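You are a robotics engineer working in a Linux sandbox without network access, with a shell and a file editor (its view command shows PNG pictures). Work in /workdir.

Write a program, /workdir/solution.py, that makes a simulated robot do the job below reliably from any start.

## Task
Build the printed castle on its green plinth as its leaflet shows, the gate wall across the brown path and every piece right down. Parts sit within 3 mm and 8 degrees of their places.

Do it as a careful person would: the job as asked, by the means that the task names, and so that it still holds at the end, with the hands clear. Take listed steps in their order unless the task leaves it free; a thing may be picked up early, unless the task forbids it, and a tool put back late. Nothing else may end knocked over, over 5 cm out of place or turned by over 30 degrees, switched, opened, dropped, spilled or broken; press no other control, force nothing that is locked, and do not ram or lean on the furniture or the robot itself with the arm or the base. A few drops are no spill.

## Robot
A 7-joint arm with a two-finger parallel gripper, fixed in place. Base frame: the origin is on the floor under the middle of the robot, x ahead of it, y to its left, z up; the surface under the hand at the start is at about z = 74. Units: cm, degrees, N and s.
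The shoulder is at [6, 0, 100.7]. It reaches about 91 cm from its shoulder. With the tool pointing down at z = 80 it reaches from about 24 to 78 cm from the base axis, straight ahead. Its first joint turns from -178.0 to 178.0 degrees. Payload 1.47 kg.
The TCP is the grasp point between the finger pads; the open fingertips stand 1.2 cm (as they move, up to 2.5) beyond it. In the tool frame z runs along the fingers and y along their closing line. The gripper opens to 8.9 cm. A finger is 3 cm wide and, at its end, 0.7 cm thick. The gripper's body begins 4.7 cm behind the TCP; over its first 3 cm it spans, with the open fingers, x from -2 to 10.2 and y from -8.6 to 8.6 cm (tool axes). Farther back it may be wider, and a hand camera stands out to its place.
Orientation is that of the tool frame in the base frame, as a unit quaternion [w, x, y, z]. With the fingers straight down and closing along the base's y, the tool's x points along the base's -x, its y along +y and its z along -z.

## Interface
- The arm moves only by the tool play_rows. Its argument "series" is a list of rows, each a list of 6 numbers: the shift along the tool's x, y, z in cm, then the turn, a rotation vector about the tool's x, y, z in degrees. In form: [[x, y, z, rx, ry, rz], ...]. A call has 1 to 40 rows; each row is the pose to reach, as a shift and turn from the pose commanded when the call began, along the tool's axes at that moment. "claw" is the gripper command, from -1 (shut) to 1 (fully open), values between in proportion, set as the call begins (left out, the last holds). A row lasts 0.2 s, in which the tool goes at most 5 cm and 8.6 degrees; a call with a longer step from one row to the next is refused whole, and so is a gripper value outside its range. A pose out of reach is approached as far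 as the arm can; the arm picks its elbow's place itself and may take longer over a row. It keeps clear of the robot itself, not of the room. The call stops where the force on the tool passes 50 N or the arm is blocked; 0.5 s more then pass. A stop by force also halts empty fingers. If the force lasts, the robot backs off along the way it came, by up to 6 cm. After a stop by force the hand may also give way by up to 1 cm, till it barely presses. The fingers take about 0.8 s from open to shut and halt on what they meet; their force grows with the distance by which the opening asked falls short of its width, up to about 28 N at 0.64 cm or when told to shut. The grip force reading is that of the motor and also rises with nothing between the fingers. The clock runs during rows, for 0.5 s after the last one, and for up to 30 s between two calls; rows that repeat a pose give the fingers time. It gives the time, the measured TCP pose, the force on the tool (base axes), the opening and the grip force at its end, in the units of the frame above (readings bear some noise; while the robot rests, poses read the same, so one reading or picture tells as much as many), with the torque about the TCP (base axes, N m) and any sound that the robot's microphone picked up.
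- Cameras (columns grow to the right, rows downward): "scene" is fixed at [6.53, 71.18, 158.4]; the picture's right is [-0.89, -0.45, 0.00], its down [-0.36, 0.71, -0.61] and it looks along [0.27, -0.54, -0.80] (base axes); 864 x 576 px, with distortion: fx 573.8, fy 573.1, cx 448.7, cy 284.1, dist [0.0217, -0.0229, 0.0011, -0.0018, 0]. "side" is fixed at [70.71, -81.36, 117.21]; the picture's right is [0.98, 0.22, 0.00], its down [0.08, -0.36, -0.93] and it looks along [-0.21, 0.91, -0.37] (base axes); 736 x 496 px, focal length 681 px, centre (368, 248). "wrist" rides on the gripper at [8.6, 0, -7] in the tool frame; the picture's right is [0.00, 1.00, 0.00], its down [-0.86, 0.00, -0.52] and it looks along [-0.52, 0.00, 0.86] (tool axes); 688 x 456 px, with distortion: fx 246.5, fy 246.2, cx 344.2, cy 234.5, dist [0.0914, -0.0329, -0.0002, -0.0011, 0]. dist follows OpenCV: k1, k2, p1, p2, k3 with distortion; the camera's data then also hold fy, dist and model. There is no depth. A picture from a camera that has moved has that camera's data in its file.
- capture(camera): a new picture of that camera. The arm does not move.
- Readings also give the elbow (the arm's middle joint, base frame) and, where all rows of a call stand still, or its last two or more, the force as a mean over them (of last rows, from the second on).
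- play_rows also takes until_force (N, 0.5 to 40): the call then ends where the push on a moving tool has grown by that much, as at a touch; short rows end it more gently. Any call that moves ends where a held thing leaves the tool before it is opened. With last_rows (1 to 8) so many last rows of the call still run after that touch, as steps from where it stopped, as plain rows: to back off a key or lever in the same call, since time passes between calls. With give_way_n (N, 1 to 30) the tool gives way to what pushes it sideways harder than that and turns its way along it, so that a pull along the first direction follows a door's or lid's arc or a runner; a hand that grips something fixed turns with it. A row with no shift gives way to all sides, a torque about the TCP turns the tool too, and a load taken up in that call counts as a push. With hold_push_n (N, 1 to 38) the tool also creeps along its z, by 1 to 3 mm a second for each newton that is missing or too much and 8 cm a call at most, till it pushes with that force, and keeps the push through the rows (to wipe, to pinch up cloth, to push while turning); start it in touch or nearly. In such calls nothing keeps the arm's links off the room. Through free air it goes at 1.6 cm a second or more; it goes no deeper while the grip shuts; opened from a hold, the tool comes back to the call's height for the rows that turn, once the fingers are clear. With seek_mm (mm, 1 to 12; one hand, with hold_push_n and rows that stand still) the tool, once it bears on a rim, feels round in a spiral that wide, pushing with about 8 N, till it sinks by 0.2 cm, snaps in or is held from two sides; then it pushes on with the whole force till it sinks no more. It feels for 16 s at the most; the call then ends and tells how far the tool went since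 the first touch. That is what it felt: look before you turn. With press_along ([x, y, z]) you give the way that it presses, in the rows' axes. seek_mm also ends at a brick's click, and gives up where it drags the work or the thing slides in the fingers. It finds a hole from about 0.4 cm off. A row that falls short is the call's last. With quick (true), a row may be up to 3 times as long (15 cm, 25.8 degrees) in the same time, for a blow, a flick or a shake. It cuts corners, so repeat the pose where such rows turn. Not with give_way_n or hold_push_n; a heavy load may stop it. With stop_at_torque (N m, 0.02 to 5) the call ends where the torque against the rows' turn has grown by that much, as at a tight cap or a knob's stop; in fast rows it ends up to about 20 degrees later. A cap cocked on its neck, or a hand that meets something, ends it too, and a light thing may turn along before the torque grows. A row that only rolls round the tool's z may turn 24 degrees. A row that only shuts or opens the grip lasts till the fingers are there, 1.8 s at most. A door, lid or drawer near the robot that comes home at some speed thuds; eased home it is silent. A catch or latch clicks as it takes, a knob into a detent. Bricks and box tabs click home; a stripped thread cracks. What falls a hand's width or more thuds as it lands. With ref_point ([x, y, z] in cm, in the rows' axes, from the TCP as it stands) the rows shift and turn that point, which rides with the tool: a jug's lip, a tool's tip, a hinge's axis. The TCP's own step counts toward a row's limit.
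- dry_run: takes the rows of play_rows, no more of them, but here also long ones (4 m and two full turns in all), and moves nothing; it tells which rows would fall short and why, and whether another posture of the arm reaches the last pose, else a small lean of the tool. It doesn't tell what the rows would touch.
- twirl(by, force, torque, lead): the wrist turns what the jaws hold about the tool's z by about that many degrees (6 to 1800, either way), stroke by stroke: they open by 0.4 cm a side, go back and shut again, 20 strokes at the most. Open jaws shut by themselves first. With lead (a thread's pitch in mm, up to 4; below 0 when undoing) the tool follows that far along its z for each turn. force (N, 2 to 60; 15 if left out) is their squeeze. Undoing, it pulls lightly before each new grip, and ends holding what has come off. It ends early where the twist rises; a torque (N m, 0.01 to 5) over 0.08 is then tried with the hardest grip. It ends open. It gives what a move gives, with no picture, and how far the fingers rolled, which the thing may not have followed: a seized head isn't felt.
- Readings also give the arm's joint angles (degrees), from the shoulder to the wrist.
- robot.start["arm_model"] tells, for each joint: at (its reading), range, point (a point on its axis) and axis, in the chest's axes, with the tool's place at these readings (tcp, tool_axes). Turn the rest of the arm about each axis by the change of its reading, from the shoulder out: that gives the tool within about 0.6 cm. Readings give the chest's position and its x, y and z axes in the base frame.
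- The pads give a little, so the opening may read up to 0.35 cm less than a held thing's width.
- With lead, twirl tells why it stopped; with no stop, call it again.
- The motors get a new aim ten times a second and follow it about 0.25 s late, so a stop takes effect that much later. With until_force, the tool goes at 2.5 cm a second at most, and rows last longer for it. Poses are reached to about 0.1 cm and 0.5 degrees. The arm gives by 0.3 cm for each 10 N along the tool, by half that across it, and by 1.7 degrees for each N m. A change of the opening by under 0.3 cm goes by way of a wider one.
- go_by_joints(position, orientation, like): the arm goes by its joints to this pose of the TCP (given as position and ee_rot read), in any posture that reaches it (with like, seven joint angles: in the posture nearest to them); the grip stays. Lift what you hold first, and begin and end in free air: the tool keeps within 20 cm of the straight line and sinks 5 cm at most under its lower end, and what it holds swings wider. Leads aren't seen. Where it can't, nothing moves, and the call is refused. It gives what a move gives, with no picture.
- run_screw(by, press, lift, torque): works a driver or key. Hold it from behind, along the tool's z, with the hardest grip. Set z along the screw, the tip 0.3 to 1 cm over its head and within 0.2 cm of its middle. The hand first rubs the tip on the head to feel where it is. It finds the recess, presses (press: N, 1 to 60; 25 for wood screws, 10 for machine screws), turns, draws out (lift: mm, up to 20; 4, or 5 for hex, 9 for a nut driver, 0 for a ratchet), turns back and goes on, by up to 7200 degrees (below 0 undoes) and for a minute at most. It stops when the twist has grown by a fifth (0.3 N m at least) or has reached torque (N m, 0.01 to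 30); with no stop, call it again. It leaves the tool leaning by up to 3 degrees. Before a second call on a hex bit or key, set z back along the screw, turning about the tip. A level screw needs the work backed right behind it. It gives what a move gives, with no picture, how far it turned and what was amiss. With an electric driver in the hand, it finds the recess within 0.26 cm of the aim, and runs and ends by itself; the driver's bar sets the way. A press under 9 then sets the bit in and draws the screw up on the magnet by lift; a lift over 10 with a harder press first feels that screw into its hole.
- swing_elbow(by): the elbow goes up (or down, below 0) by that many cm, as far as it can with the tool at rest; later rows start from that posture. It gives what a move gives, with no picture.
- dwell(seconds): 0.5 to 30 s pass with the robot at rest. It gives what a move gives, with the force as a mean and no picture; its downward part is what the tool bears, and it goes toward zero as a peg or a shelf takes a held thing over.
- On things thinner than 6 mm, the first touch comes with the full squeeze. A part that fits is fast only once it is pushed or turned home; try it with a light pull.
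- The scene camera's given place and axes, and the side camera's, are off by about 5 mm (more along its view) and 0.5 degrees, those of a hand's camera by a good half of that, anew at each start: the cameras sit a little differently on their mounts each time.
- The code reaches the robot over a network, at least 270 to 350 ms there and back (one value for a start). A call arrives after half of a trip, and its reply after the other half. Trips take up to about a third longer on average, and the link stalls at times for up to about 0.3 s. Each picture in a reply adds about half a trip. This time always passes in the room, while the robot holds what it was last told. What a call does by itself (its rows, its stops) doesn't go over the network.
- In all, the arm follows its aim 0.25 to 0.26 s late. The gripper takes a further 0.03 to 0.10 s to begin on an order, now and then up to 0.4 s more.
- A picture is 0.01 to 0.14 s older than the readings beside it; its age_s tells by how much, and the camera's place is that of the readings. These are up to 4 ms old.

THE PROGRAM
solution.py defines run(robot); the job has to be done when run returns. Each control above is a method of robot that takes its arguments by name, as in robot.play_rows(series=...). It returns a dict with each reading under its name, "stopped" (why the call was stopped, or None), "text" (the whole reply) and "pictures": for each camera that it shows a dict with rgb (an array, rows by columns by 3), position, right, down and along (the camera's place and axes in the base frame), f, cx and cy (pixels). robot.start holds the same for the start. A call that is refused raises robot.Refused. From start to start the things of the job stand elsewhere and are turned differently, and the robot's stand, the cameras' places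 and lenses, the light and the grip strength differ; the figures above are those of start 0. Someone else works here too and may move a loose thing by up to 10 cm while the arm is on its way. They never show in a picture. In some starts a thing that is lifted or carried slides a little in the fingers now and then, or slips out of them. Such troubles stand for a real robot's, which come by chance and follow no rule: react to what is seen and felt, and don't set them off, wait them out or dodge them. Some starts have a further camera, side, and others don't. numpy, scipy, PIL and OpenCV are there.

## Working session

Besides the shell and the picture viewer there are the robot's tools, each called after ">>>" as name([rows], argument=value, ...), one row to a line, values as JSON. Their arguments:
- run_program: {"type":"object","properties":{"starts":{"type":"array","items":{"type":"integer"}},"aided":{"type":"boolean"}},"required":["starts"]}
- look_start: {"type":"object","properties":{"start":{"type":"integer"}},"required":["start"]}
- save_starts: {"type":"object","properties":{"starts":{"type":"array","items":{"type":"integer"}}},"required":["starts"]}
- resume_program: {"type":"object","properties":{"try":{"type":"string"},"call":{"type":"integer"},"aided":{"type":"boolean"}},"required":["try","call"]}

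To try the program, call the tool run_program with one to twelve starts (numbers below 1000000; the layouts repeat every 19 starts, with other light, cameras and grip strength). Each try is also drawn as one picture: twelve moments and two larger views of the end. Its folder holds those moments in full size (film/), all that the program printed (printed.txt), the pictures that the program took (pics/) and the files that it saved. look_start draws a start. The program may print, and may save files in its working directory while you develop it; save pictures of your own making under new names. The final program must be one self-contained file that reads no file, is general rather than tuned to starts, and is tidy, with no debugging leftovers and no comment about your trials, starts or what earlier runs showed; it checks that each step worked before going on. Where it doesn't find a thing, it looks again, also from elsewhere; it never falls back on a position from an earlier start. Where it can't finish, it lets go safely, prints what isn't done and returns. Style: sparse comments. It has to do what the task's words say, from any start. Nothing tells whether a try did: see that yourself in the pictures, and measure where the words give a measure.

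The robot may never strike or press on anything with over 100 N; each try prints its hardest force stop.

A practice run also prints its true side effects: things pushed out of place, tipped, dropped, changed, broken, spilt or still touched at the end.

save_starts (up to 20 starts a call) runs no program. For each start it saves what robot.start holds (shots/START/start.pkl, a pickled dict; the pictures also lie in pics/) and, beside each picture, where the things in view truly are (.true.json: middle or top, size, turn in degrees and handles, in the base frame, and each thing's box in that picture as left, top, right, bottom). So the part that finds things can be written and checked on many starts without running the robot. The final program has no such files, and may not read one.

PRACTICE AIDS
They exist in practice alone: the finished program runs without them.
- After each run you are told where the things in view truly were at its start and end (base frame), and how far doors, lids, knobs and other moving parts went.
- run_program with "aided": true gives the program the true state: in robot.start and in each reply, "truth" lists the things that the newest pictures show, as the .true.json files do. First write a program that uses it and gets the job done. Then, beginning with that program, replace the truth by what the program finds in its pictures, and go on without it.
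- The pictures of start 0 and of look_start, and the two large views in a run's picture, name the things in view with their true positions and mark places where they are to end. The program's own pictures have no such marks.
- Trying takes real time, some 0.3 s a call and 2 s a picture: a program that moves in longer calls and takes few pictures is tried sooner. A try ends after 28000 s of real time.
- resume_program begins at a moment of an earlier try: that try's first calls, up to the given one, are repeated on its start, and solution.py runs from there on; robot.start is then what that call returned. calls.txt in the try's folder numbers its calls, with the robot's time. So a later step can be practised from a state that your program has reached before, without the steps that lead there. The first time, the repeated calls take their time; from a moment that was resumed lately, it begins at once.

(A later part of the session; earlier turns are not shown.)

```bash
cd /workdir && cat dev/src/a_head.py dev/src/b_parts.py dev/src/c_vision.py
```

```text
"""Builds the printed castle on its plinth, step by step as its leaflet shows.

The hand camera finds the parts by colour and shape and measures them by fitting
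their edges. Units are cm, degrees and N.
"""
import collections
import contextlib
import functools
import heapq
import itertools
from dataclasses import dataclass

import cv2
import numpy as np
from scipy import ndimage
from scipy.spatial import ConvexHull, cKDTree
from scipy.spatial.transform import Rotation

TABLE_Z = 74.0
FULL_OPENING = 8.87
UP = np.array([0.0, 0.0, 1.0])


# ---------------------------------------------------------------- geometry

def rot(vector):
    """Rotation matrix of a rotation vector in degrees."""
    return cv2.Rodrigues(np.radians(np.asarray(vector, float)))[0]


def rotvec(R):
    return Rotation.from_matrix(R).as_rotvec(degrees=True)


def angle_of(R):
    return float(np.linalg.norm(rotvec(R)))


def rot_z(angle):
    return rot([0, 0, angle])


def unit(v):
    return v / np.maximum(np.linalg.norm(v, axis=-1, keepdims=True), 1e-12)


def swing(a, b):
    """The least rotation that takes the direction a to b."""
    axis = np.cross(a, b) + [1e-9, 0, 0]
    return rot(unit(axis) * np.degrees(np.arctan2(np.linalg.norm(axis), a @ b)))


def wrap(angle, period=360.0):
    return (angle + period / 2) % period - period / 2


def heading(v):
    return float(np.degrees(np.arctan2(v[1], v[0])))


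def along(angle, length=1.0):
    return rot_z(angle)[:, 0] * length


class Pose:
    def __init__(self, R=None, t=(0, 0, 0)):
        self.R = np.eye(3) if R is None else R
        self.t = np.array(t, float)

    def __mul__(self, other):
        R = self.R @ other.R
        return Pose(1.5 * R - 0.5 * R @ R.T @ R, self.R @ other.t + self.t)  # kept orthonormal

    def __call__(self, points):
        return np.asarray(points, float) @ self.R.T + self.t

    def local(self, points):
        return (np.asarray(points, float) - self.t) @ self.R

    def inv(self):
        return Pose(self.R.T, -self.t @ self.R)

    def shifted(self, d):
        return Pose(self.R, self.t + d)

    def raised(self, dz):
        return self.shifted(UP * dz)

    def at_height(self, z):
        return self.raised(z - self.t[2])

    @property
    def yaw(self):
        return heading(self.R[:, 0] if abs(self.R[2, 0]) < 0.8 else np.cross(self.R[:, 1], UP))

    @property
    def tilt(self):
        return float(np.degrees(np.arccos(np.clip(self.R[2, 2], -1, 1))))


def flat(x, y, z, yaw=0.0):
    return Pose(rot_z(yaw), [x, y, z])


def tool_axes(yaw, pitch=0.0):
    """Fingers down, the camera's side towards yaw; a positive pitch raises the camera."""
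    return rot_z(yaw) @ np.diag([1.0, -1.0, -1.0]) @ rot([0, pitch, 0])


def tool_angles(R):
    yaw = heading(R[:, 1]) + 90
    return yaw, float(np.degrees(np.arctan2(R[:, 2] @ along(yaw), -R[2, 2])))


# ---------------------------------------------------------------- shapes

def circle(r, n=24):
    return arc(r, 0, 360 - 360 / n, n)


def arc(r, first, last, n):
    a = np.radians(np.linspace(first, last, n))
    return r * np.c_[np.cos(a), np.sin(a)]


def rect(a, b=None, x=0.0, y=0.0):
    b = a if b is None else b
    return np.array([[a, -b], [a, b], [-a, b], [-a, -b]]) + [x, y]


def turned(outline, angle):
    return outline @ rot_z(angle)[:2, :2].T


def fourfold(quarter):
    return np.vstack([turned(quarter, 90 * k) for k in range(4)])


def loft(*levels):
    return [np.c_[outline, np.full(len(outline), z)] for outline, z in levels]


def prism(outline, bottom, top):
    return loft((outline, bottom), (outline, top))


def peg(profile, r, z, height=0.8, at=(0, 0)):
    return loft((profile(r) + at, z), (profile(r) + at, z + height - 0.15),
                (profile(r - 0.15) + at, z + height))


def socket(outline):
    return prism(outline, 0, 0.01)


class Shape:
    """A solid made of lofts, each a stack of outlines."""

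    def __init__(self, lofts):
        edges, faces = [], []
        for rings in lofts:
            normals = []
            for a, b in zip(rings, rings[1:]):
                a2, b2 = np.roll(a, -1, 0), np.roll(b, -1, 0)
                normals.append(unit(np.cross(b2 - a, b - a2)))
                faces += [np.stack([a, a2, b2], 1), np.stack([a, b2, b], 1)]
                edges.append(np.stack([a, b, np.roll(normals[-1], 1, 0), normals[-1]], 1))
            axis = np.tile(unit(rings[-1].mean(0) - rings[0].mean(0)), (len(rings[0]), 1))
            for ring, below, above in zip(rings, [-axis] + normals, normals + [axis]):
                edges.append(np.stack([ring, np.roll(ring, -1, 0), below, above], 1))
            for ring in (rings[0], rings[-1]):
                middle = np.tile(ring.mean(0), (len(ring), 1))
                faces.append(np.stack([ring, np.roll(ring, -1, 0), middle], 1))
        self.edges, self.faces = np.vstack(edges), np.vstack(faces)
        long = np.linalg.norm(self.edges[:, 0] - self.edges[:, 1], axis=1) > 1.5
        self.sharp = (self.edges[:, 2] * self.edges[:, 3]).sum(1) < np.where(long, 0.86, 0.75)
        self.corners = np.vstack([ring for rings in lofts for ring in rings])
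        self.splits = np.cumsum([sum(map(len, rings)) for rings in lofts])[:-1]
        self.middle = (self.corners.min(0) + self.corners.max(0)) / 2
        self.radius = np.linalg.norm(self.corners - self.middle, axis=1).max()
        self.height = self.corners[:, 2].max()

    def skin(self):
        """Points all over the surface."""
        spacing = max(0.5, self.radius / 20)
        points = []
        for face in self.faces:
            n = int(np.linalg.norm(face - np.roll(face, 1, 0), axis=1).max() / spacing) + 1
            shares = [(i, j, n - i - j) for i in range(n + 1) for j in range(n + 1 - i)]
            points.append(np.array(shares) @ face / n)
        points = np.vstack([self.corners] + points)
        return points[np.unique(np.round(points / spacing), axis=0, return_index=True)[1]]

    def hides(self, eye, points):
        rays = points - eye
        length = np.linalg.norm(rays, axis=1)
        near = np.linalg.norm(np.cross(self.middle - eye, rays), axis=1) < self.radius * length
        if near.any():
            a, b, c = np.moveaxis(self.faces - eye, 1, 0)
            sides = np.cross(a, b), np.cross(b, c), np.cross(c, a)
            volume = (sides[0] * c).sum(1)
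            u, v, w = (rays[near] @ (side.T * np.sign(volume)) for side in sides)
            before = (u + v + w) * (1 - 0.06 / length[near, None]) > np.abs(volume)
            near[near] = ((u >= 0) & (v >= 0) & (w >= 0) & before).any(1)
        return near


@dataclass(eq=False)
class Kind:
    name: str
    colours: tuple
    period: float           # the turn after which it looks the same
    shape: Shape
    width: float = 0.0      # between the fingers
    tips: float = 0.0       # height of the fingertips over its foot
    grip_period: float = 0  # the turn between two ways to grip it; 0 if it is round
    depth: float = 0.8      # how far it goes onto its seat
    face: tuple = ()        # where the pads can bear: half the width, lowest and highest level
    lean: float = 0.0       # the lean from which it safely drops back on its foot

    def resembles(self, other):
        return bool(set(self.colours) & set(other.colours))


CORNERS = [(7.5, 7.5), (-7.5, 7.5), (-7.5, -7.5), (7.5, -7.5)]
TOWER_OUTLINE = fourfold(np.vstack([[[1.55, -0.34], [1.55, 0.34]], arc(2.2, 8.9, 81.1, 6)]))

PLINTH = Kind(
    "plinth", ("green",), 90,
    Shape([prism(fourfold(arc(2, 0, 90, 7) + 8.6), 0, 1.6), peg(rect, 1.2, 1.6, 1.0)]
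          + [peg(rect, 0.9, 1.6, 1.0, at) for at in CORNERS]))
TOWER = Kind(
    "tower", ("grey", "white"), 90,
    Shape([prism(TOWER_OUTLINE, 0, 7), peg(circle, 1.0, 7), socket(rect(1.0))]),
    width=4.4, tips=3.2, depth=1.0, face=(0, 0, 7), lean=14)
WALL = Kind(
    "wall", ("grey", "white", "brown"), 180,
    Shape([prism(rect(5.24, 0.7), 0, 4.4)]
          + [prism(rect(0.31, 0.28, x), 0, 4.4) for x in (-5.55, 5.55)]
          + [prism(rect(0.5, 0.7, x), 4.4, 5.2) for x in (-4, -2, 0, 2, 4)]),
    width=1.4, tips=2.0, grip_period=180, depth=7.0, face=(5.2, 0, 4.4))
KEEP = Kind(
    "keep", ("grey", "white"), 90,
    Shape([prism(rect(2.6), 0, 6.6), peg(rect, 1.0, 6.6), socket(rect(1.3))]),
    width=5.2, tips=3.5, grip_period=90, depth=1.0, face=(2.6, 0, 6.6), lean=20)
BATTLEMENT = Kind(
    "battlement", ("white", "cream"), 45,
    Shape([loft((circle(2.2), 0), (circle(2.7), 0.65), (circle(2.7), 1.5)),
           peg(circle, 0.8, 1.5), socket(circle(1.1))]
          + [prism(turned(rect(0.19, 0.49, 2.46), 45 * k), 1.5, 2.2) for k in range(8)]),
    width=5.4, tips=0.35, face=(0, 0.65, 1.5), lean=76)
TURRET = Kind(
    "turret", ("blue",), 90,
    Shape([loft((circle(1.8), 0), (circle(1.8), 2.4), (circle(0.12), 6)), socket(circle(0.9))]),
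    width=3.6, tips=1.05, face=(0, 0, 2.4), lean=24)
STOREY = Kind(
    "storey", ("cream", "white", "timber"), 90,
    Shape([prism(rect(2.3), 0, 3.8), peg(rect, 0.8, 3.8), socket(rect(1.1))]),
    width=4.6, tips=0.8, grip_period=90, face=(2.3, 0, 3.8), lean=32)
ROOF = Kind(
    "roof", ("red",), 90,
    Shape([loft((rect(2.6), 0), (rect(2.6), 1.1), (rect(0.8), 4)),
           peg(circle, 0.35, 4, 0.85), socket(rect(0.9))]),
    width=5.2, tips=0.2, grip_period=90, depth=0.85, face=(2.6, 0, 1.1), lean=45)
FLAG = Kind(
    "flag", ("yellow",), 360,
    Shape([prism(circle(0.75), 0, 1.6), prism(circle(0.2, 12), 1.6, 4.9),
           [np.array([[0.2, y, 3.35], [0.2, y, 4.65], [2.2, y, 4.0]]) for y in (-0.07, 0.07)]]),
    width=1.5, tips=0.3, grip_period=180, depth=0.85, face=(0, 0, 1.6), lean=10)
SHEET = fourfold(np.c_[np.ones(6), np.arange(-1, 1, 1 / 3)]) * [21, 15] + [0, 15]
LEAFLET = Kind("leaflet", ("white", "grey", "cream"), 360, Shape(
    [[Pose(rot([60, 0, 0]), [0, 0, 0.6])(ring) for ring in prism(SHEET, -0.1, 0)]]))
LEAFLET_FOOT = Kind("leaflet", LEAFLET.colours, 180, Shape([prism(rect(21, 2.5), 0, 1)]))


@dataclass(eq=False)
class Part:
    kind: Kind
    pose: Pose
    door: float = 0.0  # evidence that a wall is the gate wall

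    @property
    def middle(self):
        return self.pose(self.kind.shape.middle)

    @property
    def skin(self):
        return self.pose(self.kind.shape.skin)

    @property
    def levels(self):
        """The heights of its lowest and highest point."""
        heights = self.pose(self.kind.shape.corners)[:, 2]
        return heights.min(), heights.max()

    @property
    def standing(self):
        return self.pose.tilt < 1 and abs(self.pose.t[2] - TABLE_Z) < 0.1

    def turned(self, R):
        """Its pose after a turn about its middle."""
        return Pose(R @ self.pose.R, self.middle + R @ (self.pose.t - self.middle))

    def hides(self, eye, points):
        return self.kind.shape.hides(self.pose.local(eye), self.pose.local(points))


def finger_reach(opening):
    """How far the fingertips stand beyond the TCP."""
    return np.sqrt(5.5 ** 2 - (opening / 2 - 0.89) ** 2) - 3.0


def hand_boxes(opening, inner=None):
    """The hand as boxes (low and high corner, tool frame); inner extends the fingers inwards."""
    y, z = opening / 2, finger_reach(opening)
    y0, z0 = (y, z) if inner is None else (inner / 2, finger_reach(inner))
    finger = np.array([[[-1.5, y0, z - 1.25], [1.5, y + 0.7, z0]],
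                       [[-1.5, y0, z - 4.0], [1.5, y + 1.35, z0 - 1.25]],
                       [[-1.6, y + 0.2, z - 5.4], [1.6, y + 2.0, z - 3.9]],
                       [[-1.6, y, z - 7.0], [1.6, y + 3.3, z - 4.9]],
                       [[-1.9, y, z - 10.0], [1.9, min(y + 5, 8.6), z - 6.3]]])
    body = [[[-2.2, -5.2, -8], [2.2, 5.2, -4.7]], [[-3.8, -5.2, -16], [3.8, 5.2, -7]],
            [[-6.2, -3, -12], [-3, 3, -8]], [[7.2, -1.6, -10], [10.8, 1.6, -6.3]],
            [[3, -1.6, -14], [9.5, 1.6, -9]], [[-5, -5, -30], [5, 5, -16]]]
    return np.concatenate([finger, np.sort(finger * [1, -1, 1], axis=1), body])


def fingers(opening, tool):
    """What the hand camera sees of the hand, a little enlarged."""
    lofts = []
    for low, high in hand_boxes(opening)[:11] + [[-0.1] * 3, [0.1] * 3]:
        lofts.append(prism(rect(*(high - low)[:2] / 2, *(high + low)[:2] / 2), low[2], high[2]))
    return Part(Kind("hand", (), 360, Shape(lofts)), tool)


# ---------------------------------------------------------------- pictures

HAND_CAMERA = Pose(np.array([[0, 1, 0], [-0.856, 0, -0.517], [-0.517, 0, 0.856]]).T, [8.6, 0, -7])
BODY_ROWS = 44  # the gripper's body fills the picture's last rows

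TINT_AXES = np.float32([[-0.45, 0.89, 0], [-0.44, -1.34, 1], [0.89, 0.45, 0]])
# Name, share, mean tint and its spread.
COLOURS = [
    ("wood", 5, (0, 0, 0.02), (0.025, 0.015, 0.08)),
    ("wood", 2, (-0.04, 0.01, -0.25), (0.04, 0.02, 0.2)),
    ("wood", 1, (0, 0.02, -1.3), (0.08, 0.05, 0.35)),
    ("grey", 0.2, (0.13, 0, -0.88), (0.1, 0.035, 0.3)),
    ("grey", 0.4, (0.14, -0.01, -0.46), (0.056, 0.027, 0.18)),
    ("grey", 0.8, (0.3, 0.02, -0.2), (0.055, 0.025, 0.18)),
    ("white", 0.7, (0.24, 0, 0.2), (0.04, 0.02, 0.12)),
    ("white", 0.15, (0.1, -0.01, -0.15), (0.06, 0.022, 0.18)),
    ("cream", 0.2, (0.15, -0.03, 0.22), (0.04, 0.02, 0.14)),
    ("blue", 0.3, (0.63, -0.06, -0.84), (0.14, 0.06, 0.24)),
    ("red", 0.2, (-0.2, 0.5, -0.95), (0.13, 0.09, 0.22)),
    ("yellow", 0.1, (-0.75, -0.32, -0.13), (0.24, 0.1, 0.22)),
    ("green", 1, (0.09, -0.37, -0.12), (0.04, 0.045, 0.14)),
    ("brown", 0.1, (-0.22, 0.16, -0.8), (0.1, 0.05, 0.25)),
]


class View:
    """A picture of the hand camera, with the camera's pose."""

    def __init__(self, picture, opening, mount):
        u, _, vt = np.linalg.svd(np.c_[picture["right"], picture["down"], picture["along"]])
        self.reading = Pose(u @ vt, picture["position"])
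        self.camera = self.reading * mount
        self.tool = self.reading * HAND_CAMERA.inv()
        self.hand = fingers(opening, self.tool)
        self.focal = np.array([picture["f"], picture.get("fy", picture["f"])])
        self.centre = np.array([picture["cx"], picture["cy"]])
        self.dist = np.array(picture.get("dist", [0] * 5), float)
        self.rgb = picture["rgb"].astype(np.float32)
        self.size = np.array(self.rgb.shape[1::-1])
        self.tones = self.rgb @ np.float32([[1 / 3, 1.5, 0.5], [1 / 3, -1.5, 0.5], [1 / 3, 0, -1]])

    def tint(self):
        """Coolness, redness and log brightness of each pixel, less those of the bench near it."""
        tone = np.log(cv2.GaussianBlur(self.rgb, (0, 0), 0.7) + 4) @ TINT_AXES
        small = tone[::8, ::8]
        warm = small[(abs(small[..., 0] + 0.4) < 0.25) & (abs(small[..., 1]) < 0.15)]
        warm = warm if len(warm) > 50 else small.reshape(-1, 3)
        bench = np.median(warm[warm[:, 2] > np.percentile(warm[:, 2], 90) - 0.45], axis=0)
        local = bench
        for _ in range(3):
            wood = np.float32((abs(small - local) < (0.08, 0.05, 0.3)).all(2))[..., None]
            sums = cv2.GaussianBlur(np.dstack([wood * small, wood]), (0, 0), 7)
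            local = (sums[..., :3] + 0.02 * bench) / (sums[..., 3:] + 0.02)
        return tone - cv2.resize(local, tone.shape[1::-1])

    def colours(self):
        """For each colour, how likely each pixel has it."""
        tint = np.moveaxis(self.tint, 2, 0).copy()
        maps = {}
        for name, share, mean, spread in COLOURS:
            gap = sum(((t - m) / s) ** 2 for t, m, s in zip(tint, mean, spread))
            maps[name] = maps.get(name, 0) + share / float(np.prod(spread)) * (1 + gap / 9) ** -6
        total = sum(maps.values()) + 0.05
        panel = cv2.morphologyEx(tint[2], cv2.MORPH_CLOSE, np.ones((7, 7)))
        beams = np.float32((panel - tint[2] > 0.25) & (panel > -0.6))
        maps["timber"] = maps["wood"] * cv2.morphologyEx(beams, cv2.MORPH_CLOSE, np.ones((15, 15)))
        maps["wood"] = maps["wood"] - maps["timber"]
        return {name: np.uint8(255 * m / total) for name, m in maps.items()}

    def grain(self):
        """The edges' directions (as doubled angles) times their saturated strength."""
        smooth = cv2.GaussianBlur(self.tones, (0, 0), 0.8)
        x, y = (cv2.Sobel(smooth, -1, *d) / 8 / (smooth[..., :1] + 20) for d in ((1, 0), (0, 1)))
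        xx, yy, xy = (x * x).sum(2), (y * y).sum(2), (x * y).sum(2)
        return np.dstack([xx - yy, 2 * xy]) / (xx + yy + 0.04 ** 2)[..., None]

    def share(self, names):
        return sum(self.colours[name] / np.float32(255) for name in names)

    def project(self, points):
        q = self.camera.local(points)
        x, y = q[:, :2].T / np.maximum(q[:, 2], np.hypot(q[:, 0], q[:, 1]) / 10 + 1e-6)
        k1, k2, p1, p2, k3 = self.dist
        r2 = np.minimum(x * x + y * y, 3.5)
        gain = 1 + r2 * (k1 + r2 * (k2 + r2 * k3))
        return np.stack([x * gain + 2 * p1 * x * y + p2 * (r2 + 2 * x * x),
                         y * gain + 2 * p2 * x * y + p1 * (r2 + 2 * y * y)], 1) * self.focal + self.centre

    def inside(self, pixels, margin=4):
        return ((pixels > margin) & (pixels < self.size - (margin + 1, BODY_ROWS))).all(1)

    def sees(self, point):
        point = np.reshape(point, (1, 3))
        return self.inside(self.project(point))[0] and not self.hand.hides(self.camera.t, point)[0]

    def outline(self, part):
        """The window of the picture that holds a part, and the part's mask in it."""
        shape = part.kind.shape
        pixels = self.project(part.pose(shape.corners))
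        low = np.clip(pixels.min(0), 0, self.size - 1).astype(int)
        high = np.clip(pixels.max(0) + 2, low + 1, self.size).astype(int)
        mask = np.zeros((high - low)[::-1], np.uint8)
        for piece in np.split(((pixels - low) * 8).astype(np.int32), shape.splits):
            cv2.fillConvexPoly(mask, cv2.convexHull(piece), 1, shift=3)
        return np.s_[low[1]:high[1], low[0]:high[0]], mask > 0

    def cover(self, parts, margin=0):
        covered = np.zeros(self.size[::-1], np.uint8)
        for part in parts:
            if self.camera.local(part.middle)[2] > 0:
                window, mask = self.outline(part)
                covered[window] |= mask
        return cv2.dilate(covered, np.ones((2 * margin + 1,) * 2, np.uint8)) > 0


def edge_points(part, view, others):
    """Points on the edges of a part that the view shows, and the edges' directions."""
    shape, eye = part.kind.shape, view.camera.t
    towards = part.pose.local(eye) - shape.edges[:, 0]
    first, second = ((towards * shape.edges[:, k]).sum(1) > 0 for k in (2, 3))
    edges = shape.edges[(first != second) | (first & second & shape.sharp)]
    a, b = part.pose(edges[:, 0]), part.pose(edges[:, 1])
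    length = np.linalg.norm(view.project(a) - view.project(b), axis=1)
    counts = np.clip(np.round(length / 3), length > 0.8, 50).astype(int)
    index = np.repeat(np.arange(len(a)), counts)
    share = (np.arange(len(index)) - (np.cumsum(counts) - counts)[index] + 0.5) / counts[index]
    points = a[index] + (b - a)[index] * share[:, None]
    seen = view.inside(view.project(points)) & (view.camera.local(points)[:, 2] > 3)
    for other in [view.hand, part] + [p for p in others if p is not part]:
        if seen.any():
            seen[seen] = ~other.hides(eye, points[seen])
    return points[seen], unit(b - a)[index[seen]]


def edge_pixels(view, points, directions):
    """The points' pixels, how these move per cm, and the edges' directions in the picture."""
    pixels = view.project(points)
    slopes = np.stack([view.project(points + 1e-3 * a) - pixels for a in np.eye(3)], 2) / 1e-3
    return pixels, slopes, unit(np.einsum("nij,nj->ni", slopes, directions))


def edge_offsets(view, points, directions, reach):
    """For each point: pixels to the picture's edge, its weight, and pixels per cm of motion."""
    pixels, slopes, tangent = edge_pixels(view, points, directions)
    normal = tangent[:, ::-1] * [1, -1]
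    steps = np.arange(-reach - 1.5, reach + 1.6, 0.5)
    profile = 0
    for side in (-1, 0, 1):
        at = np.float32((pixels + side * tangent)[:, None] + steps[:, None] * normal[:, None])
        profile += cv2.remap(view.tones, at, None, cv2.INTER_CUBIC, borderMode=cv2.BORDER_REPLICATE) / 3
    contrast = np.linalg.norm(profile[:, 2:] - profile[:, :-2], axis=2)
    contrast /= profile[:, :, 0].mean(1, keepdims=True) + 20
    before, here, after = contrast[:, :-2], contrast[:, 1:-1], contrast[:, 2:]
    steps = steps[2:-2]
    score = ((here >= after) & (here > before)) * np.minimum(here, 0.12)
    score = score * np.exp(-0.5 * (steps / (0.6 * reach)) ** 2)
    best = np.arange(len(points)), score.argmax(1)
    a, b, c = before[best], here[best], after[best]
    offset = steps[best[1]] + np.clip(0.25 * (a - c) / np.minimum(a - 2 * b + c, -1e-6), -0.5, 0.5)
    weight = np.clip((b - 0.015) / 0.04, 0, 1) * (score[best] > 0)
    weight *= np.clip(1 - (offset / reach) ** 2, 0, 1) ** 2
    return offset, weight, np.einsum("ni,nij->nj", normal, slopes)


def twist_rows(frame, points, slopes):
    """Pixels per cm and per degree of a motion along and about the frame's axes."""
    return np.c_[slopes @ frame.R, np.radians(np.cross(points - frame.t, slopes)) @ frame.R]


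def twist(x):
    return Pose(rot(x[3:]), x[:3])


ON_BENCH = (1, 1, 0, 0, 0, 15)
ANYWHERE = (1, 1, 1, 15, 15, 15)
FINE = (2.5, 1.5, 1.5)
COARSE = (5, 4) + FINE
WIDE = (18, 14, 11, 9, 7, 6) + COARSE


def fit(parts, views, others=(), freedom=ON_BENCH, frame=None, reaches=COARSE, emphasis=None):
    """Moves parts as one body onto their edges in the views.

    freedom is how far they may be off, along and about the axes of frame. Returns the motion,
    the share of the edges that was found, and the number of edge points in view.
    """
    frame = frame or Pose(None, parts[0].middle)
    spread = np.maximum(freedom, 1e-4)
    x, starts, others = np.zeros(6), [p.pose for p in parts], [*parts, *others]
    motion, found, count = Pose(), 0.0, 0
    for turn, reach in enumerate(reaches):
        if turn % 2 == 0:
            edges = [(p, v, *edge_points(p, v, others)) for p in parts for v in views]
            sampled = motion
        H, g, found, count = np.diag(spread ** -2.0), -x / spread ** 2, 0.0, 0
        since = motion * sampled.inv()
        for part, view, points, directions in edges:
            if len(points):
                points = since(points)
                offset, weight, slopes = edge_offsets(view, points, directions @ since.R.T, reach)
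                J = twist_rows(Pose(frame.R, motion(frame.t)), points, slopes)
                found, count = found + weight.sum(), count + len(weight)
                weight = weight * (emphasis or {}).get(part, 1.0) / 4
                H, g = H + J.T @ (J * weight[:, None]), g + J.T @ (weight * offset)
        x += np.linalg.solve(H, g)
        motion = frame * twist(x) * frame.inv()
        for part, start in zip(parts, starts):
            part.pose = motion * start
    return motion, found / max(count, 1), count


def scan(part, views, others, span, turn, frame=None):
    """Moves a part to where most of its edges meet the pictures' own.

    It shifts by up to span in the frame's x and y, and turns by up to turn about its z.
    """
    if not views:
        return
    shape, start = part.kind.shape, part.pose
    frame = frame or Pose(None, part.middle)
    step = 0.006 * np.mean([np.linalg.norm(view.camera.t - part.middle) for view in views])
    line = np.linspace(-span, span, min(2 * int(span / step) + 1, 25))
    grid = np.array(list(itertools.product(line, line))) @ frame.R[:, :2].T
    count = min(int(np.radians(turn) * min(shape.radius, 3 if turn > 20 else 20) / step), 8)
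    results = []
    for angle in np.linspace(-turn, turn, 2 * count + 1) if count else [0]:
        part.pose = frame * Pose(rot_z(angle)) * frame.inv() * start
        total, points_seen = np.zeros(len(grid)), 20
        for view in views:
            points, directions = edge_points(part, view, others)
            if len(points):
                pixels, slopes, tangent = edge_pixels(view, points, directions)
                at = np.float32(pixels[:, None] + grid @ slopes.transpose(0, 2, 1))
                x, y = tangent.T
                grain = cv2.remap(view.grain, at, None, cv2.INTER_LINEAR)
                total += (y * y - x * x) @ grain[..., 0] - (2 * x * y) @ grain[..., 1]
                points_seen += len(points)
        results.append((total.max() / points_seen, part.pose.shifted(grid[total.argmax()])))
    part.pose = max(results, key=lambda result: result[0])[1]


def calibrate(plinth, views, others):
    """Finds how the camera sits on its mount, and the plinth's pose, from views all round."""
    spread = np.array([0.6] * 6 + [2, 2, 1e-4, 1e-4, 1e-4, 10])
    x, start = np.zeros(12), plinth.pose
    for reach in WIDE + FINE:
        H, g, found = np.diag(spread ** -2.0), -x / spread ** 2, []
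        for view in views:
            points, directions = edge_points(plinth, view, others)
            if len(points):
                offset, weight, slopes = edge_offsets(view, points, directions, reach)
                J = np.c_[-twist_rows(view.camera, points, slopes),
                          twist_rows(plinth.pose, points, slopes)]
                H, g = H + J.T @ (J * weight[:, None]), g + J.T @ (weight * offset)
                found.extend(weight)
        x += np.linalg.solve(H, g)
        plinth.pose = start * twist(x[6:])
        for view in views:
            view.camera = view.reading * twist(x[:6])
    return twist(x[:6]), np.mean(found or [0])
```

```bash
cd /workdir && cat dev/src/d_search.py dev/src/d_tumbled.py dev/src/e_arm.py
```

```text
# ---------------------------------------------------------------- finding parts

@functools.cache
def template(kind, step):
    """Points within a standing part, and points just round it."""
    corners = kind.shape.corners
    span = np.abs(corners[:, :2]).max() + 3 * step
    line = np.arange(-span, span, step / 2)
    grid = np.stack(np.meshgrid(line, line, np.arange(0.4, corners[:, 2].max(), 1.6 * step)), -1)
    within = np.stack([kind.shape.hides(UP * 500, grid[:, :, k].reshape(-1, 3))
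                       for k in range(grid.shape[2])], -1).reshape(grid.shape[:3])
    near, far = (ndimage.binary_dilation(within, np.ones((3, 3, 1)), n) for n in (1, 4))
    pick = np.random.default_rng(0).permutation
    return pick(grid[within])[:150], pick(grid[far & ~near])[:150]


def evidence(view, kind):
    return view.share(kind.colours) - 1.5 * view.share(["wood"])


def hull(kind, views, masks, low, shape, step):
    """For each cell of a block of space, how much it looks like the kind in all views."""
    cells = low + np.indices(shape).reshape(3, -1).T * [step, step, 1.6 * step]
    total, seen = np.zeros(len(cells)), np.zeros(len(cells))
    for view, mask in zip(views, masks):
        pixels = view.project(cells)
        index = np.nonzero(view.inside(pixels, 1))[0]
        u, v = np.round(pixels[index]).astype(int).T
        free = ~mask[v, u]
        total[index[free]] += evidence(view, kind)[v[free], u[free]]
        seen[index[free]] += 1
    return np.clip(total / np.maximum(seen, min(2, len(views))), -0.5, 1).reshape(shape)


def candidates(kind, views, masks, area):
    """Rough standing poses at which the pictures' colours match the kind's shape, best first."""
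    step = 0.5 if kind.shape.radius < 10 else 1.0
    low = np.array([*area[0], TABLE_Z + 0.4])
    shape = np.ceil((area[1] - area[0]) / step).astype(int)
    floor = hull(kind, views, masks, low + UP * 0.8, (*shape, 1), step)[..., 0]
    blobs, count = ndimage.label(ndimage.binary_dilation(floor > 0.05, iterations=2))
    inner, outer = template(kind, step)
    yaws = np.arange(0, kind.period, min(30, 60 * step / np.hypot(*inner[:, :2].T).max()))
    found = []
    for label in range(1, count + 1):
        cells = np.argwhere(blobs == label)
        if floor[tuple(cells.T)].clip(0).sum() * step ** 2 < kind.shape.radius ** 2 / 30:
            continue
        pad = int(2 * kind.shape.radius / step) + 5
        corner = cells.min(0) - pad
        size = (*(np.ptp(cells, axis=0) + 2 * pad), int(kind.shape.height / (1.6 * step)) + 2)
        space = hull(kind, views, masks, low + [*corner * step, 0], size, step)
        cells = np.c_[cells - corner, np.zeros(len(cells), int)]
        strides = np.array([size[1] * size[2], size[2], 1])

        def mean(points, yaw):
            shifts = np.round((points @ rot_z(yaw).T - UP * 0.4) / [step, step, 1.6 * step])
            index = (cells @ strides)[:, None] + (shifts.astype(int) @ strides)
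            return space.take(index, mode="clip").mean(1)

        scores = [mean(inner, yaw) - 0.7 * np.maximum(mean(outer, yaw), -0.3) for yaw in yaws]
        best, scores = np.argmax(scores, 0), np.max(scores, 0)
        while scores.max() > 0.25:
            i = scores.argmax()
            x, y = low[:2] + (cells[i, :2] + corner) * step
            found.append((scores[i], flat(x, y, TABLE_Z, yaws[best[i]])))
            scores[np.linalg.norm(cells - cells[i], axis=1) < 6] = 0
    return sorted(found, key=lambda item: -item[0])


def fill(part, views, masks):
    """How well the colours within a part's outline suit it."""
    total = count = 0
    for view, mask in zip(views, masks):
        window, outline = view.outline(part)
        outline &= ~mask[window]
        total += (view.share(part.kind.colours)[window][outline]).sum()
        count += outline.sum()
    return total / max(count, 1)


def overlap(a, b):
    """Whether two parts claim the same room."""
    if np.linalg.norm(a.middle - b.middle) > a.kind.shape.radius + b.kind.shape.radius:
        return False
    for p, q in ((a, b), (b, a)):
        core = p.middle + 0.7 * (p.skin[::5] - p.middle)
        if (q.hides(q.middle + UP * 500, core) & q.hides(q.middle - UP * 500, core)).mean() > 0.1:
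            return True
    return False


def fits(part, pose):
    """Whether a part is at a pose, but for small errors and turns that don't show."""
    error = pose.inv() * part.pose
    return (np.linalg.norm(error.t) < 0.3 and error.tilt < 4
            and abs(wrap(error.yaw, part.kind.period)) < 7)


def nearest_views(part, views, count):
    showing = [view for view in views if view.sees(part.middle)]
    return sorted(showing, key=lambda view: np.linalg.norm(view.camera.t - part.middle))[:count]


def best_fit(part, starts, *args, **options):
    """Fits a part from several poses and keeps the best; returns the share of its edges found."""
    results = []
    for part.pose in starts:
        _, edges, points = fit([part], *args, **options)
        results.append((edges * (points > 25), part.pose))
    edges, part.pose = max(results, key=lambda result: result[0])
    return edges


def locate(part, views, others, span=1.0):
    """Measures a loose part near its pose; returns the share of its edges that was found."""
    any_turn = part.kind.period <= 90 and part.kind is not TURRET and part.standing and span > 0.5
    scan(part, views[:3], others, span, part.kind.period / 2 if any_turn else 12 * span)
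    shifts = (0, -1, 1, -2, 2) if part.kind is WALL else (0,)  # its crenels repeat
    return best_fit(part, [part.pose * flat(x, 0, 0) for x in shifts], views, others, reaches=FINE)


def find(wanted, views, area, known):
    """Looks in an area for so many standing parts of each kind, apart from the known ones."""
    found = []
    for least in (0.62, 0.53):
        masks = [view.cover([view.hand, *known, *found], 2) for view in views]
        guesses = []
        for kind, count in wanted.items():
            if sum(part.kind is kind for part in found) < count:
                guesses += [(score, Part(kind, pose))
                            for score, pose in candidates(kind, views, masks, area)[:30]]
        for score, part in sorted(guesses, key=lambda item: -item[0]):
            others = [*known, *found]
            if (sum(p.kind is part.kind for p in found) < wanted[part.kind]
                    and not any(overlap(part, other) for other in others)):
                edges = locate(part, nearest_views(part, views, 5), others)
                trace("candidate", part.kind.name, part.pose, score, edges, 0, fill(part, views, masks))
                if edges > least and fill(part, views, masks) > 0.35:
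                    found.append(part)
    return found


def find_plinth(views, area, least=0.6):
    masks = [view.cover([view.hand], 2) for view in views]
    for score, pose in candidates(PLINTH, views, masks, area)[:1]:
        if score > least:
            plinth = Part(PLINTH, pose)
            fit([plinth], views, reaches=WIDE)
            return plinth
    return None


def find_leaflet(views, area, known):
    """The leaning leaflet, found by its lower edge and its white face; None if there is none."""
    masks = [view.cover([view.hand, *known], 2) for view in views]
    paper = [(2 * view.share(LEAFLET.colours) - 1 - view.share(["wood"])) * ~mask
             for view, mask in zip(views, masks)]

    def whiteness(pose):
        outlines = [view.outline(Part(LEAFLET, pose)) for view in views]
        return sum((image[window][::3, ::3] * inside[::3, ::3]).sum()
                   for image, (window, inside) in zip(paper, outlines))

    guesses = [pose * flat(0, 0, 0, side) * flat(0, -2.5, 0) for side in (0, 180)
               for _, pose in candidates(LEAFLET_FOOT, views, masks, area)[:40]]
    steps = np.array(list(itertools.product((0, -1, 1), repeat=3))) * [1, 1, 2]
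    for pose in sorted(guesses, key=whiteness, reverse=True)[:3]:
        for size in (4, 4, 4, 2, 2, 1, 0.5):
            pose = max((pose * flat(x, y, 0, turn) for x, y, turn in size * steps), key=whiteness)
        leaflet = Part(LEAFLET, pose)
        near = sorted(views, key=lambda view: np.linalg.norm(view.camera.t - leaflet.middle))[:8]
        edges = fit([leaflet], near, known, (3, 3, 0, 0, 0, 15), reaches=WIDE)[1]
        trace("candidate", "leaflet", leaflet.pose, whiteness(pose) / 1e5, edges, 0, fill(leaflet, views, masks))
        if edges > 0.35 and fill(leaflet, views, masks) > 0.6:
            return leaflet
    return None


def tints_at(points, normal, part, views, others):
    """Mean tint of a patch on a part, for each view that shows the patch."""
    result = []
    for view in views:
        pixels = view.project(points)
        seen = view.inside(pixels) & (unit(view.camera.t - points) @ normal > 0.2)
        for other in [view.hand, *others]:
            if other is not part:
                seen &= ~other.hides(view.camera.t, points)
        if seen.mean() > 0.6:
            u, v = np.round(pixels[seen]).astype(int).T
            result.append(view.tint[v, u].mean(0))
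    return np.reshape(result, (-1, 3))


def path_side(plinth, views, others):
    """The quarter turn after which the path runs along the plinth's -y, or None."""
    patch = np.array([[x, -y, 1.6] for x in (-0.7, 0, 0.7) for y in range(4, 10)])
    redness = []
    for angle in (0, 90, 180, 270):
        tints = tints_at(plinth.pose(patch @ rot_z(angle).T), UP, plinth, views, others)
        redness.append(np.median(tints[:, 1]) if len(tints) else -1)
    return 90 * int(np.argmax(redness)) if max(redness) > -0.18 else None


def door_warmth(wall, views, others):
    """How warm in colour the middle of a wall's face looks: above zero for the gate's door."""
    tints = []
    for side in (-1, 1):
        patch = np.array([[x, 0.7 * side, z] for x in (-0.6, 0, 0.6) for z in (0.8, 1.4, 2.0)])
        tints.extend(tints_at(wall.pose(patch), side * wall.pose.R[:, 1], wall, views, others))
    return float(np.median([red - cool for cool, red, _ in tints])) if tints else 0.0


def face_windows(turret, views):
    """Turns a turret's pose so that its dark windows lie on its axes."""
    angles = np.arange(0, 360, 2)
    normals = arc(1, 0, 358, 180) @ turret.pose.R[:, :2].T
    darkness = np.zeros(45)
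    for view in views:
        rings = [turret.pose(UP * z) + 1.8 * normals for z in (1.35, 1.55, 1.75)]
        blue = np.log(np.mean([cv2.remap(view.rgb[..., 2], np.float32(view.project(ring))[None], None,
                                         cv2.INTER_LINEAR)[0] for ring in rings], 0) + 4)
        blue = ndimage.uniform_filter1d(blue, 5, mode="wrap")
        dip = np.minimum(np.roll(blue, 7), np.roll(blue, -7)) - blue
        facing = (unit(view.camera.t - rings[1]) * normals).sum(1)
        seen = view.inside(view.project(rings[1])) & ~view.hand.hides(view.camera.t, rings[1])
        weight = seen * facing.clip(0) / np.linalg.norm(view.camera.t - turret.middle) ** 2
        darkness += (dip.clip(0) * weight).reshape(4, 45).sum(0)
    turret.pose = turret.pose * Pose(rot_z(wrap(angles[darkness.argmax()], 90)))


def face_pennant(flag, views):
    """Turns a flag's pose so that its pennant lies where the pictures are yellow."""
    def yellowness(pose):
        outlines = [(view.colours["yellow"], *view.outline(Part(FLAG, pose))) for view in views]
        return sum((yellow[window][inside] - 80.0).sum() for yellow, window, inside in outlines)

    flag.pose = max((flag.pose * Pose(rot_z(angle)) for angle in range(0, 360, 4)), key=yellowness)


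def ground(views, area, known):
    """Points where a part could lie, spots well within the bench, and points on other jobs' things."""
    xs, ys = (np.arange(a, b, 0.7) for a, b in area.T)
    cells = np.array(list(itertools.product(xs, ys, [TABLE_Z])))
    votes = np.zeros((3, len(cells)))
    for view in views:
        pixels = view.project(cells + UP * 0.3)
        index = np.nonzero(view.inside(pixels))[0]
        u, v = np.round(pixels[index]).astype(int).T
        free = ~view.cover([view.hand, *known], 4)[v, u]
        wood, bright = view.share(["wood", "timber"])[v, u], view.tint[v, u, 2] > -0.6
        votes[:, index] += free * np.array([np.ones(len(u)), wood * bright, (1 - wood) * bright])
    seen, bare, strewn = votes
    under, behind = np.zeros((2, len(cells)), bool)
    for part in known:
        local, corners = part.pose.local(cells)[:, :2], part.kind.shape.corners[:, :2]
        if part.kind is LEAFLET:
            behind |= (abs(local[:, 0]) < 21) & (local[:, 1] > 3)
        else:
            under |= (abs(local) < abs(corners).max(0) + 1.5).all(1)
    bench = (under | (bare > 0.6 * np.maximum(seen, 1)) & ~behind).reshape(len(xs), -1)
    room = ndimage.distance_transform_edt(ndimage.binary_closing(bench, iterations=2)) * 0.7
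    patches = ndimage.label(room > 1.5)[0].ravel()
    top = np.isin(patches, patches[under]) & (patches > 0)
    rim = ConvexHull([part.middle[:2] for part in known]).equations
    near = (cells[:, :2] @ rim[:, :2].T + rim[:, 2]).max(1) < 8
    spots = cells[top & near & (room.ravel() > 6.5)][::7]
    return cells[top], spots, cells[strewn > 0.8 * np.maximum(seen, 2)] + UP * 1.8




# ---------------------------------------------------------------- finding fallen parts

MARGIN = 100  # pixels round a painted picture


def alike(kind, parts):
    return [part for part in parts if part.kind.resembles(kind)]


def paint(view, kind, known):
    """Above zero where a picture has the kind's colours, and zero where that tells nothing."""
    shade = ["grey"] * ("white" in kind.colours)
    image = 2 * view.share({*kind.colours, *shade}) - 1
    covered = view.cover([part for part in known if part.kind is not PLINTH])
    image[covered] = np.maximum(image[covered], -0.3)
    image[view.cover([view.hand, *alike(kind, known)], 1)] = 0
    image[-BODY_ROWS:] = 0
    return np.pad(image, MARGIN)


def match_outline(part, views, paints, span):
    """Shifts a part to where its outlines hold the most paint; returns how much, in cm2."""
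    shifts = (np.indices((9, 9, 9)).reshape(3, -1).T - 4) * span / 4
    total = 20 * np.minimum(part.levels[0] + shifts[:, 2] - TABLE_Z + span / 4, 0)
    for view, image in zip(views, paints):
        (rows, columns), mask = view.outline(part)
        moves = view.project(part.middle + shifts) - view.project(part.middle[None])
        moves = np.clip(np.round(moves), -MARGIN, MARGIN).astype(int)
        (left, top), (right, bottom) = moves.min(0) + MARGIN, moves.max(0) + MARGIN
        patch = image[rows.start + top:rows.stop + bottom, columns.start + left:columns.stop + right]
        sums = cv2.matchTemplate(patch, np.float32(mask), cv2.TM_CCORR)
        scale = max(view.camera.local(part.middle)[2], 0) / view.focal[0]
        total += sums[tuple((moves - moves.min(0)).T[::-1])] * scale ** 2 / len(views)
    part.pose = part.pose.shifted(shifts[total.argmax()])
    return total.max()


def attitudes(kind):
    """Rotations about 30 degrees apart that cover all ways in which a part can lie."""
    spins = np.arange(0, kind.period, 30) if kind.grip_period else [0]
    return [rot_z(yaw) @ rot([0, tilt, 0]) @ rot_z(spin)
            for tilt in range(0, 181, 30) for spin in spins
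            for yaw in np.linspace(0, 360, max(1, round(12 * np.sin(np.radians(tilt)))), endpoint=False)]


def settle(part):
    """Rounds off a pose that is nearly level or nearly on the bench."""
    up = part.pose.R[2]
    part.pose = part.turned(swing(part.pose.R @ unit(up * (abs(up) > 0.07)), UP))
    if abs(part.levels[0] - TABLE_Z) < 0.3:
        part.pose = part.pose.raised(TABLE_Z - part.levels[0])


def fit_fallen(kind, point, views, known):
    """The best pose for a part of a kind near a point, as (share of its edges found, part)."""
    paints = [paint(view, kind, known) for view in views]

    def matched(pose, span):
        part = Part(kind, pose)
        return match_outline(part, views, paints, span), part

    def score(item):
        return item[0]

    def fitted(pose):
        probe = Part(kind, pose)
        if kind in (TOWER, BATTLEMENT):
            scan(probe, views[:4], known, 0.3, kind.period / 2, probe.pose)
        shifts = (0, -1, 1) if kind is WALL else (0,)
        edges = best_fit(probe, [probe.pose * flat(x, 0, 0) for x in shifts], views, known, ANYWHERE)
        seen, whole = (sum(len(edge_points(probe, view, others)[0]) for view in views) for others in (known, []))
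        edges *= min(1, seen / (0.3 * whole + 1))
        share = match_outline(probe, views, paints, 0) / max(max(map(score, results)), 0.1)
        trace("candidate fallen", kind.name, probe.pose, share, edges)
        return edges + 0.3 * np.clip(share, 0, 1), edges, probe

    guesses = [matched(Pose(R, point - R @ kind.shape.middle), 2.0) for R in attitudes(kind)]
    results = []
    for area, part in sorted(guesses, key=score, reverse=True)[:14]:
        for step in (16, 12, 8, 4):
            turns = step * np.vstack([np.zeros(3), np.eye(3), -np.eye(3)]) @ part.pose.R.T
            area, part = max((matched(part.turned(rot(turn)), step / 20) for turn in turns), key=score)
        results.append((area, part))
    fits = [fitted(matched(part.turned(rot(part.pose.R @ flip)), 0.8)[1].pose)
            for _, part in sorted(results, key=score, reverse=True)[:6]
            for flip in ([0, 0, 0], [180, 0, 0])]  # outlines hardly tell top from bottom
    random = np.random.default_rng(0)
    for attempt in range(30):  # in shade the colours mislead, so the edges must find their way
        fits.sort(key=score, reverse=True)
        if not 0.25 < fits[0][1] < 0.66:
            break
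        part = fits[attempt % 3][2]
        fits.append(fitted(part.turned(rot(random.normal(0, 14, 3))).shifted(random.normal(0, 0.4, 3))))
    return max(fits, key=score)[1:]


def likely_places(kind, views, area, known, bench):
    """Yields the points round which the pictures have most of a kind's colours."""
    masks = [view.cover([view.hand, *alike(kind, known)], 2) for view in views]
    step = 0.5 if np.ptp(area, axis=0).max() < 60 else 0.8
    cell, low = np.array([step, step, 1.6 * step]), np.array([*area[0], TABLE_Z + 0.4])
    top = max(part.levels[1] for part in known if part.kind is not LEAFLET) + 3
    shape = np.ceil((np.r_[area[1], top] - low) / cell).astype(int)
    space = hull(kind, views, masks, low, shape, step)
    space = ndimage.gaussian_filter(space, kind.face[2] / 7 / cell + 0.6, mode="nearest")
    cells = low + np.indices(shape).reshape(3, -1).T * cell
    beyond = cKDTree(bench[:, :2]).query(cells[::shape[2], :2])[0].reshape(*shape[:2], 1)
    space = (space - np.clip(0.15 * (beyond - 3), 0, 0.65)).ravel() - 0.005 * (cells[:, 2] - TABLE_Z)
    while space.max() > 0.2:
        near = np.linalg.norm(cells - cells[space.argmax()], axis=1) < kind.shape.radius
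        point = np.average(cells[near], 0, (space[near] - space.max() / 2).clip(0))
        trace("candidate peak", kind.name, point, space.max())
        space[near] = 0
        yield point


def identify(kinds, point, views, known):
    """The part, of one of the kinds, that lies near a point, as (share of its edges found, part)."""
    best = 0, None
    for kind in kinds:
        showing = nearest_views(Part(kind, Pose(None, point - kind.shape.middle)), views, 6)
        if len(showing) > 1 and best[0] < 0.7:
            edges, part = fit_fallen(kind, point, showing, known)
            if edges > best[0] and not any(overlap(part, other) for other in known):
                best = edges, part
    return best


# ---------------------------------------------------------------- arm

class Trouble(Exception):
    """A step did not go as planned."""


class Slip(Trouble):
    """The held part has left the fingers."""


class Kinematics:
    """The arm's joints in the posture with the elbow up."""

    def __init__(self, start):
        model = start["arm_model"]
        chest = Pose(np.array(start["chest axes"], float).T, start["chest position"])
        self.at = np.array(model["at"], float)
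        self.range = np.array(model["range"], float) + [9, -9]
        self.range[3] = 34, self.range[3, 1] + 4  # neither stretched nor folded right up
        self.range[5, 0] = 8  # the wrist never straightens
        self.points = chest(model["point"])
        self.axes = np.array(model["axis"], float) @ chest.R.T
        self.axes /= np.linalg.norm(self.axes, axis=1)[:, None]
        self.tool = chest * Pose(np.array(model["tool_axes"], float).T, model["tcp"])
        self.shoulder = self.points[0]

    def forward(self, q):
        R, t, points, axes = np.eye(3), np.zeros(3), [], []
        for point, axis, turn in zip(self.points, self.axes, q - self.at):
            points.append(R @ point + t)
            axes.append(R @ axis)
            step = rot(axis * turn)
            t = t + R @ (point - step @ point)
            R = R @ step
        return Pose(R, t) * self.tool, np.array(points), np.array(axes)

    def azimuth(self, point):
        return heading(point - self.shoulder)

    def solve(self, goal, seed=None):
        """Joint angles for a tool pose, with a margin to all limits, or None."""
        if seed is None:
            az = self.azimuth(goal.t - 24 * goal.R[:, 2])
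            seed = [az, 10, 0, 100, 0, 70, wrap(az - tool_angles(goal.R)[0])]
        q = np.array(seed, float)
        free = [0, 1, 3, 4, 5, 6]
        for _ in range(25):
            pose, points, axes = self.forward(q)
            error = np.r_[goal.t - pose.t, 30 * cv2.Rodrigues(goal.R @ pose.R.T)[0].ravel()]
            if np.linalg.norm(error) < 0.1:
                return q if ((q > self.range[:, 0]) & (q < self.range[:, 1])).all() else None
            J = np.vstack([np.cross(axes, pose.t - points).T, 30 * axes.T])[:, free]
            step = np.degrees(np.linalg.solve(J.T @ J + np.eye(6), J.T @ error))
            q[free] += step * min(1.0, 30 / np.abs(step).max())
        return None


class Arm:
    def __init__(self, robot):
        self.robot = robot
        self.kin = Kinematics(robot.start)
        self.holding = 0.0  # the opening at which the fingers took hold
        self.read(robot.start)

    def read(self, reply):
        w, x, y, z = reply["ee_rot"]
        self.pose = Pose(Rotation.from_quat([x, y, z, w]).as_matrix(), reply["position"])
        self.joints = np.array(reply["joint angles"], float)
        self.opening = reply["opening"]
        self.force = np.array(reply["contact_force"], float)
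        self.stopped = reply["stopped"]
        self.reply = reply

    def play(self, poses, opening=None, **options):
        """Runs through tool poses, one a row; returns why it stopped, or None."""
        if opening is not None:
            options["claw"] = float(np.clip(2 * opening / FULL_OPENING - 1, -1, 1))
        poses = list(poses)
        while poses:
            back = self.pose.inv()
            rows = []
            for pose in poses[:40]:
                step = back * pose
                turn = rotvec(step.R)
                if np.linalg.norm(turn) > 160:
                    break
                rows.append([float(v) for v in (*step.t, *turn)])
            goal, poses = poses[len(rows) - 1], poses[len(rows):]
            try:
                self.read(self.robot.play_rows(series=rows, **options))
            except self.robot.Refused as why:
                raise Trouble(f"a move was refused ({why})") from why
            trace("play", len(rows), goal.t, self.pose.t - goal.t, options, self.reply)
            options.pop("claw", None)
            if self.holding and (self.opening < self.holding / 2
                                 or "left the tool" in (self.stopped or "")):
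                self.holding = 0.0
                raise Slip("a part slipped out of the fingers")
            if self.stopped:
                return self.stopped
            miss = goal.inv() * self.pose
            if np.linalg.norm(miss.t) > 1.5 or angle_of(miss.R) > 5:
                return "fell short"
        return None

    def line(self, start, goal, step):
        turn = rotvec(goal.R @ start.R.T)
        count = int(max(1, np.ceil(np.linalg.norm(goal.t - start.t) / step),
                        np.ceil(np.linalg.norm(turn) / 7.8)))
        return [Pose(rot(turn * s) @ start.R, start.t + (goal.t - start.t) * s)
                for s in np.arange(1, count + 1) / count]

    def move(self, *goals, step=4.5, settle=1, **options):
        poses = [self.pose]
        for goal in goals:
            poses += self.line(poses[-1], goal, step)
        return self.play(poses[1:] + poses[-1:] * settle, **options)

    def glide(self, goal, step=2.2, **options):
        """A straight move that keeps close to its line, but yields to what pushes it sideways."""
        return self.move(goal, step=step, settle=0, give_way_n=1, **options)

    def grip(self, opening, rows=3):
        return self.play([self.pose] * rows, opening)

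    def jump(self, goal):
        """Goes by the joints to a pose in free air, into the elbow-up posture."""
        q = self.kin.solve(goal)
        if q is None:
            return False
        x, y, z, w = Rotation.from_matrix(goal.R).as_quat()
        try:
            self.read(self.robot.go_by_joints(
                position=[float(v) for v in goal.t], orientation=[float(v) for v in (w, x, y, z)],
                like=[float(v) for v in q]))
        except self.robot.Refused as why:
            trace("refused", why)
            return False
        trace("jump", goal.t, q, self.reply)
        return np.abs(self.joints - q).max() < 45
```

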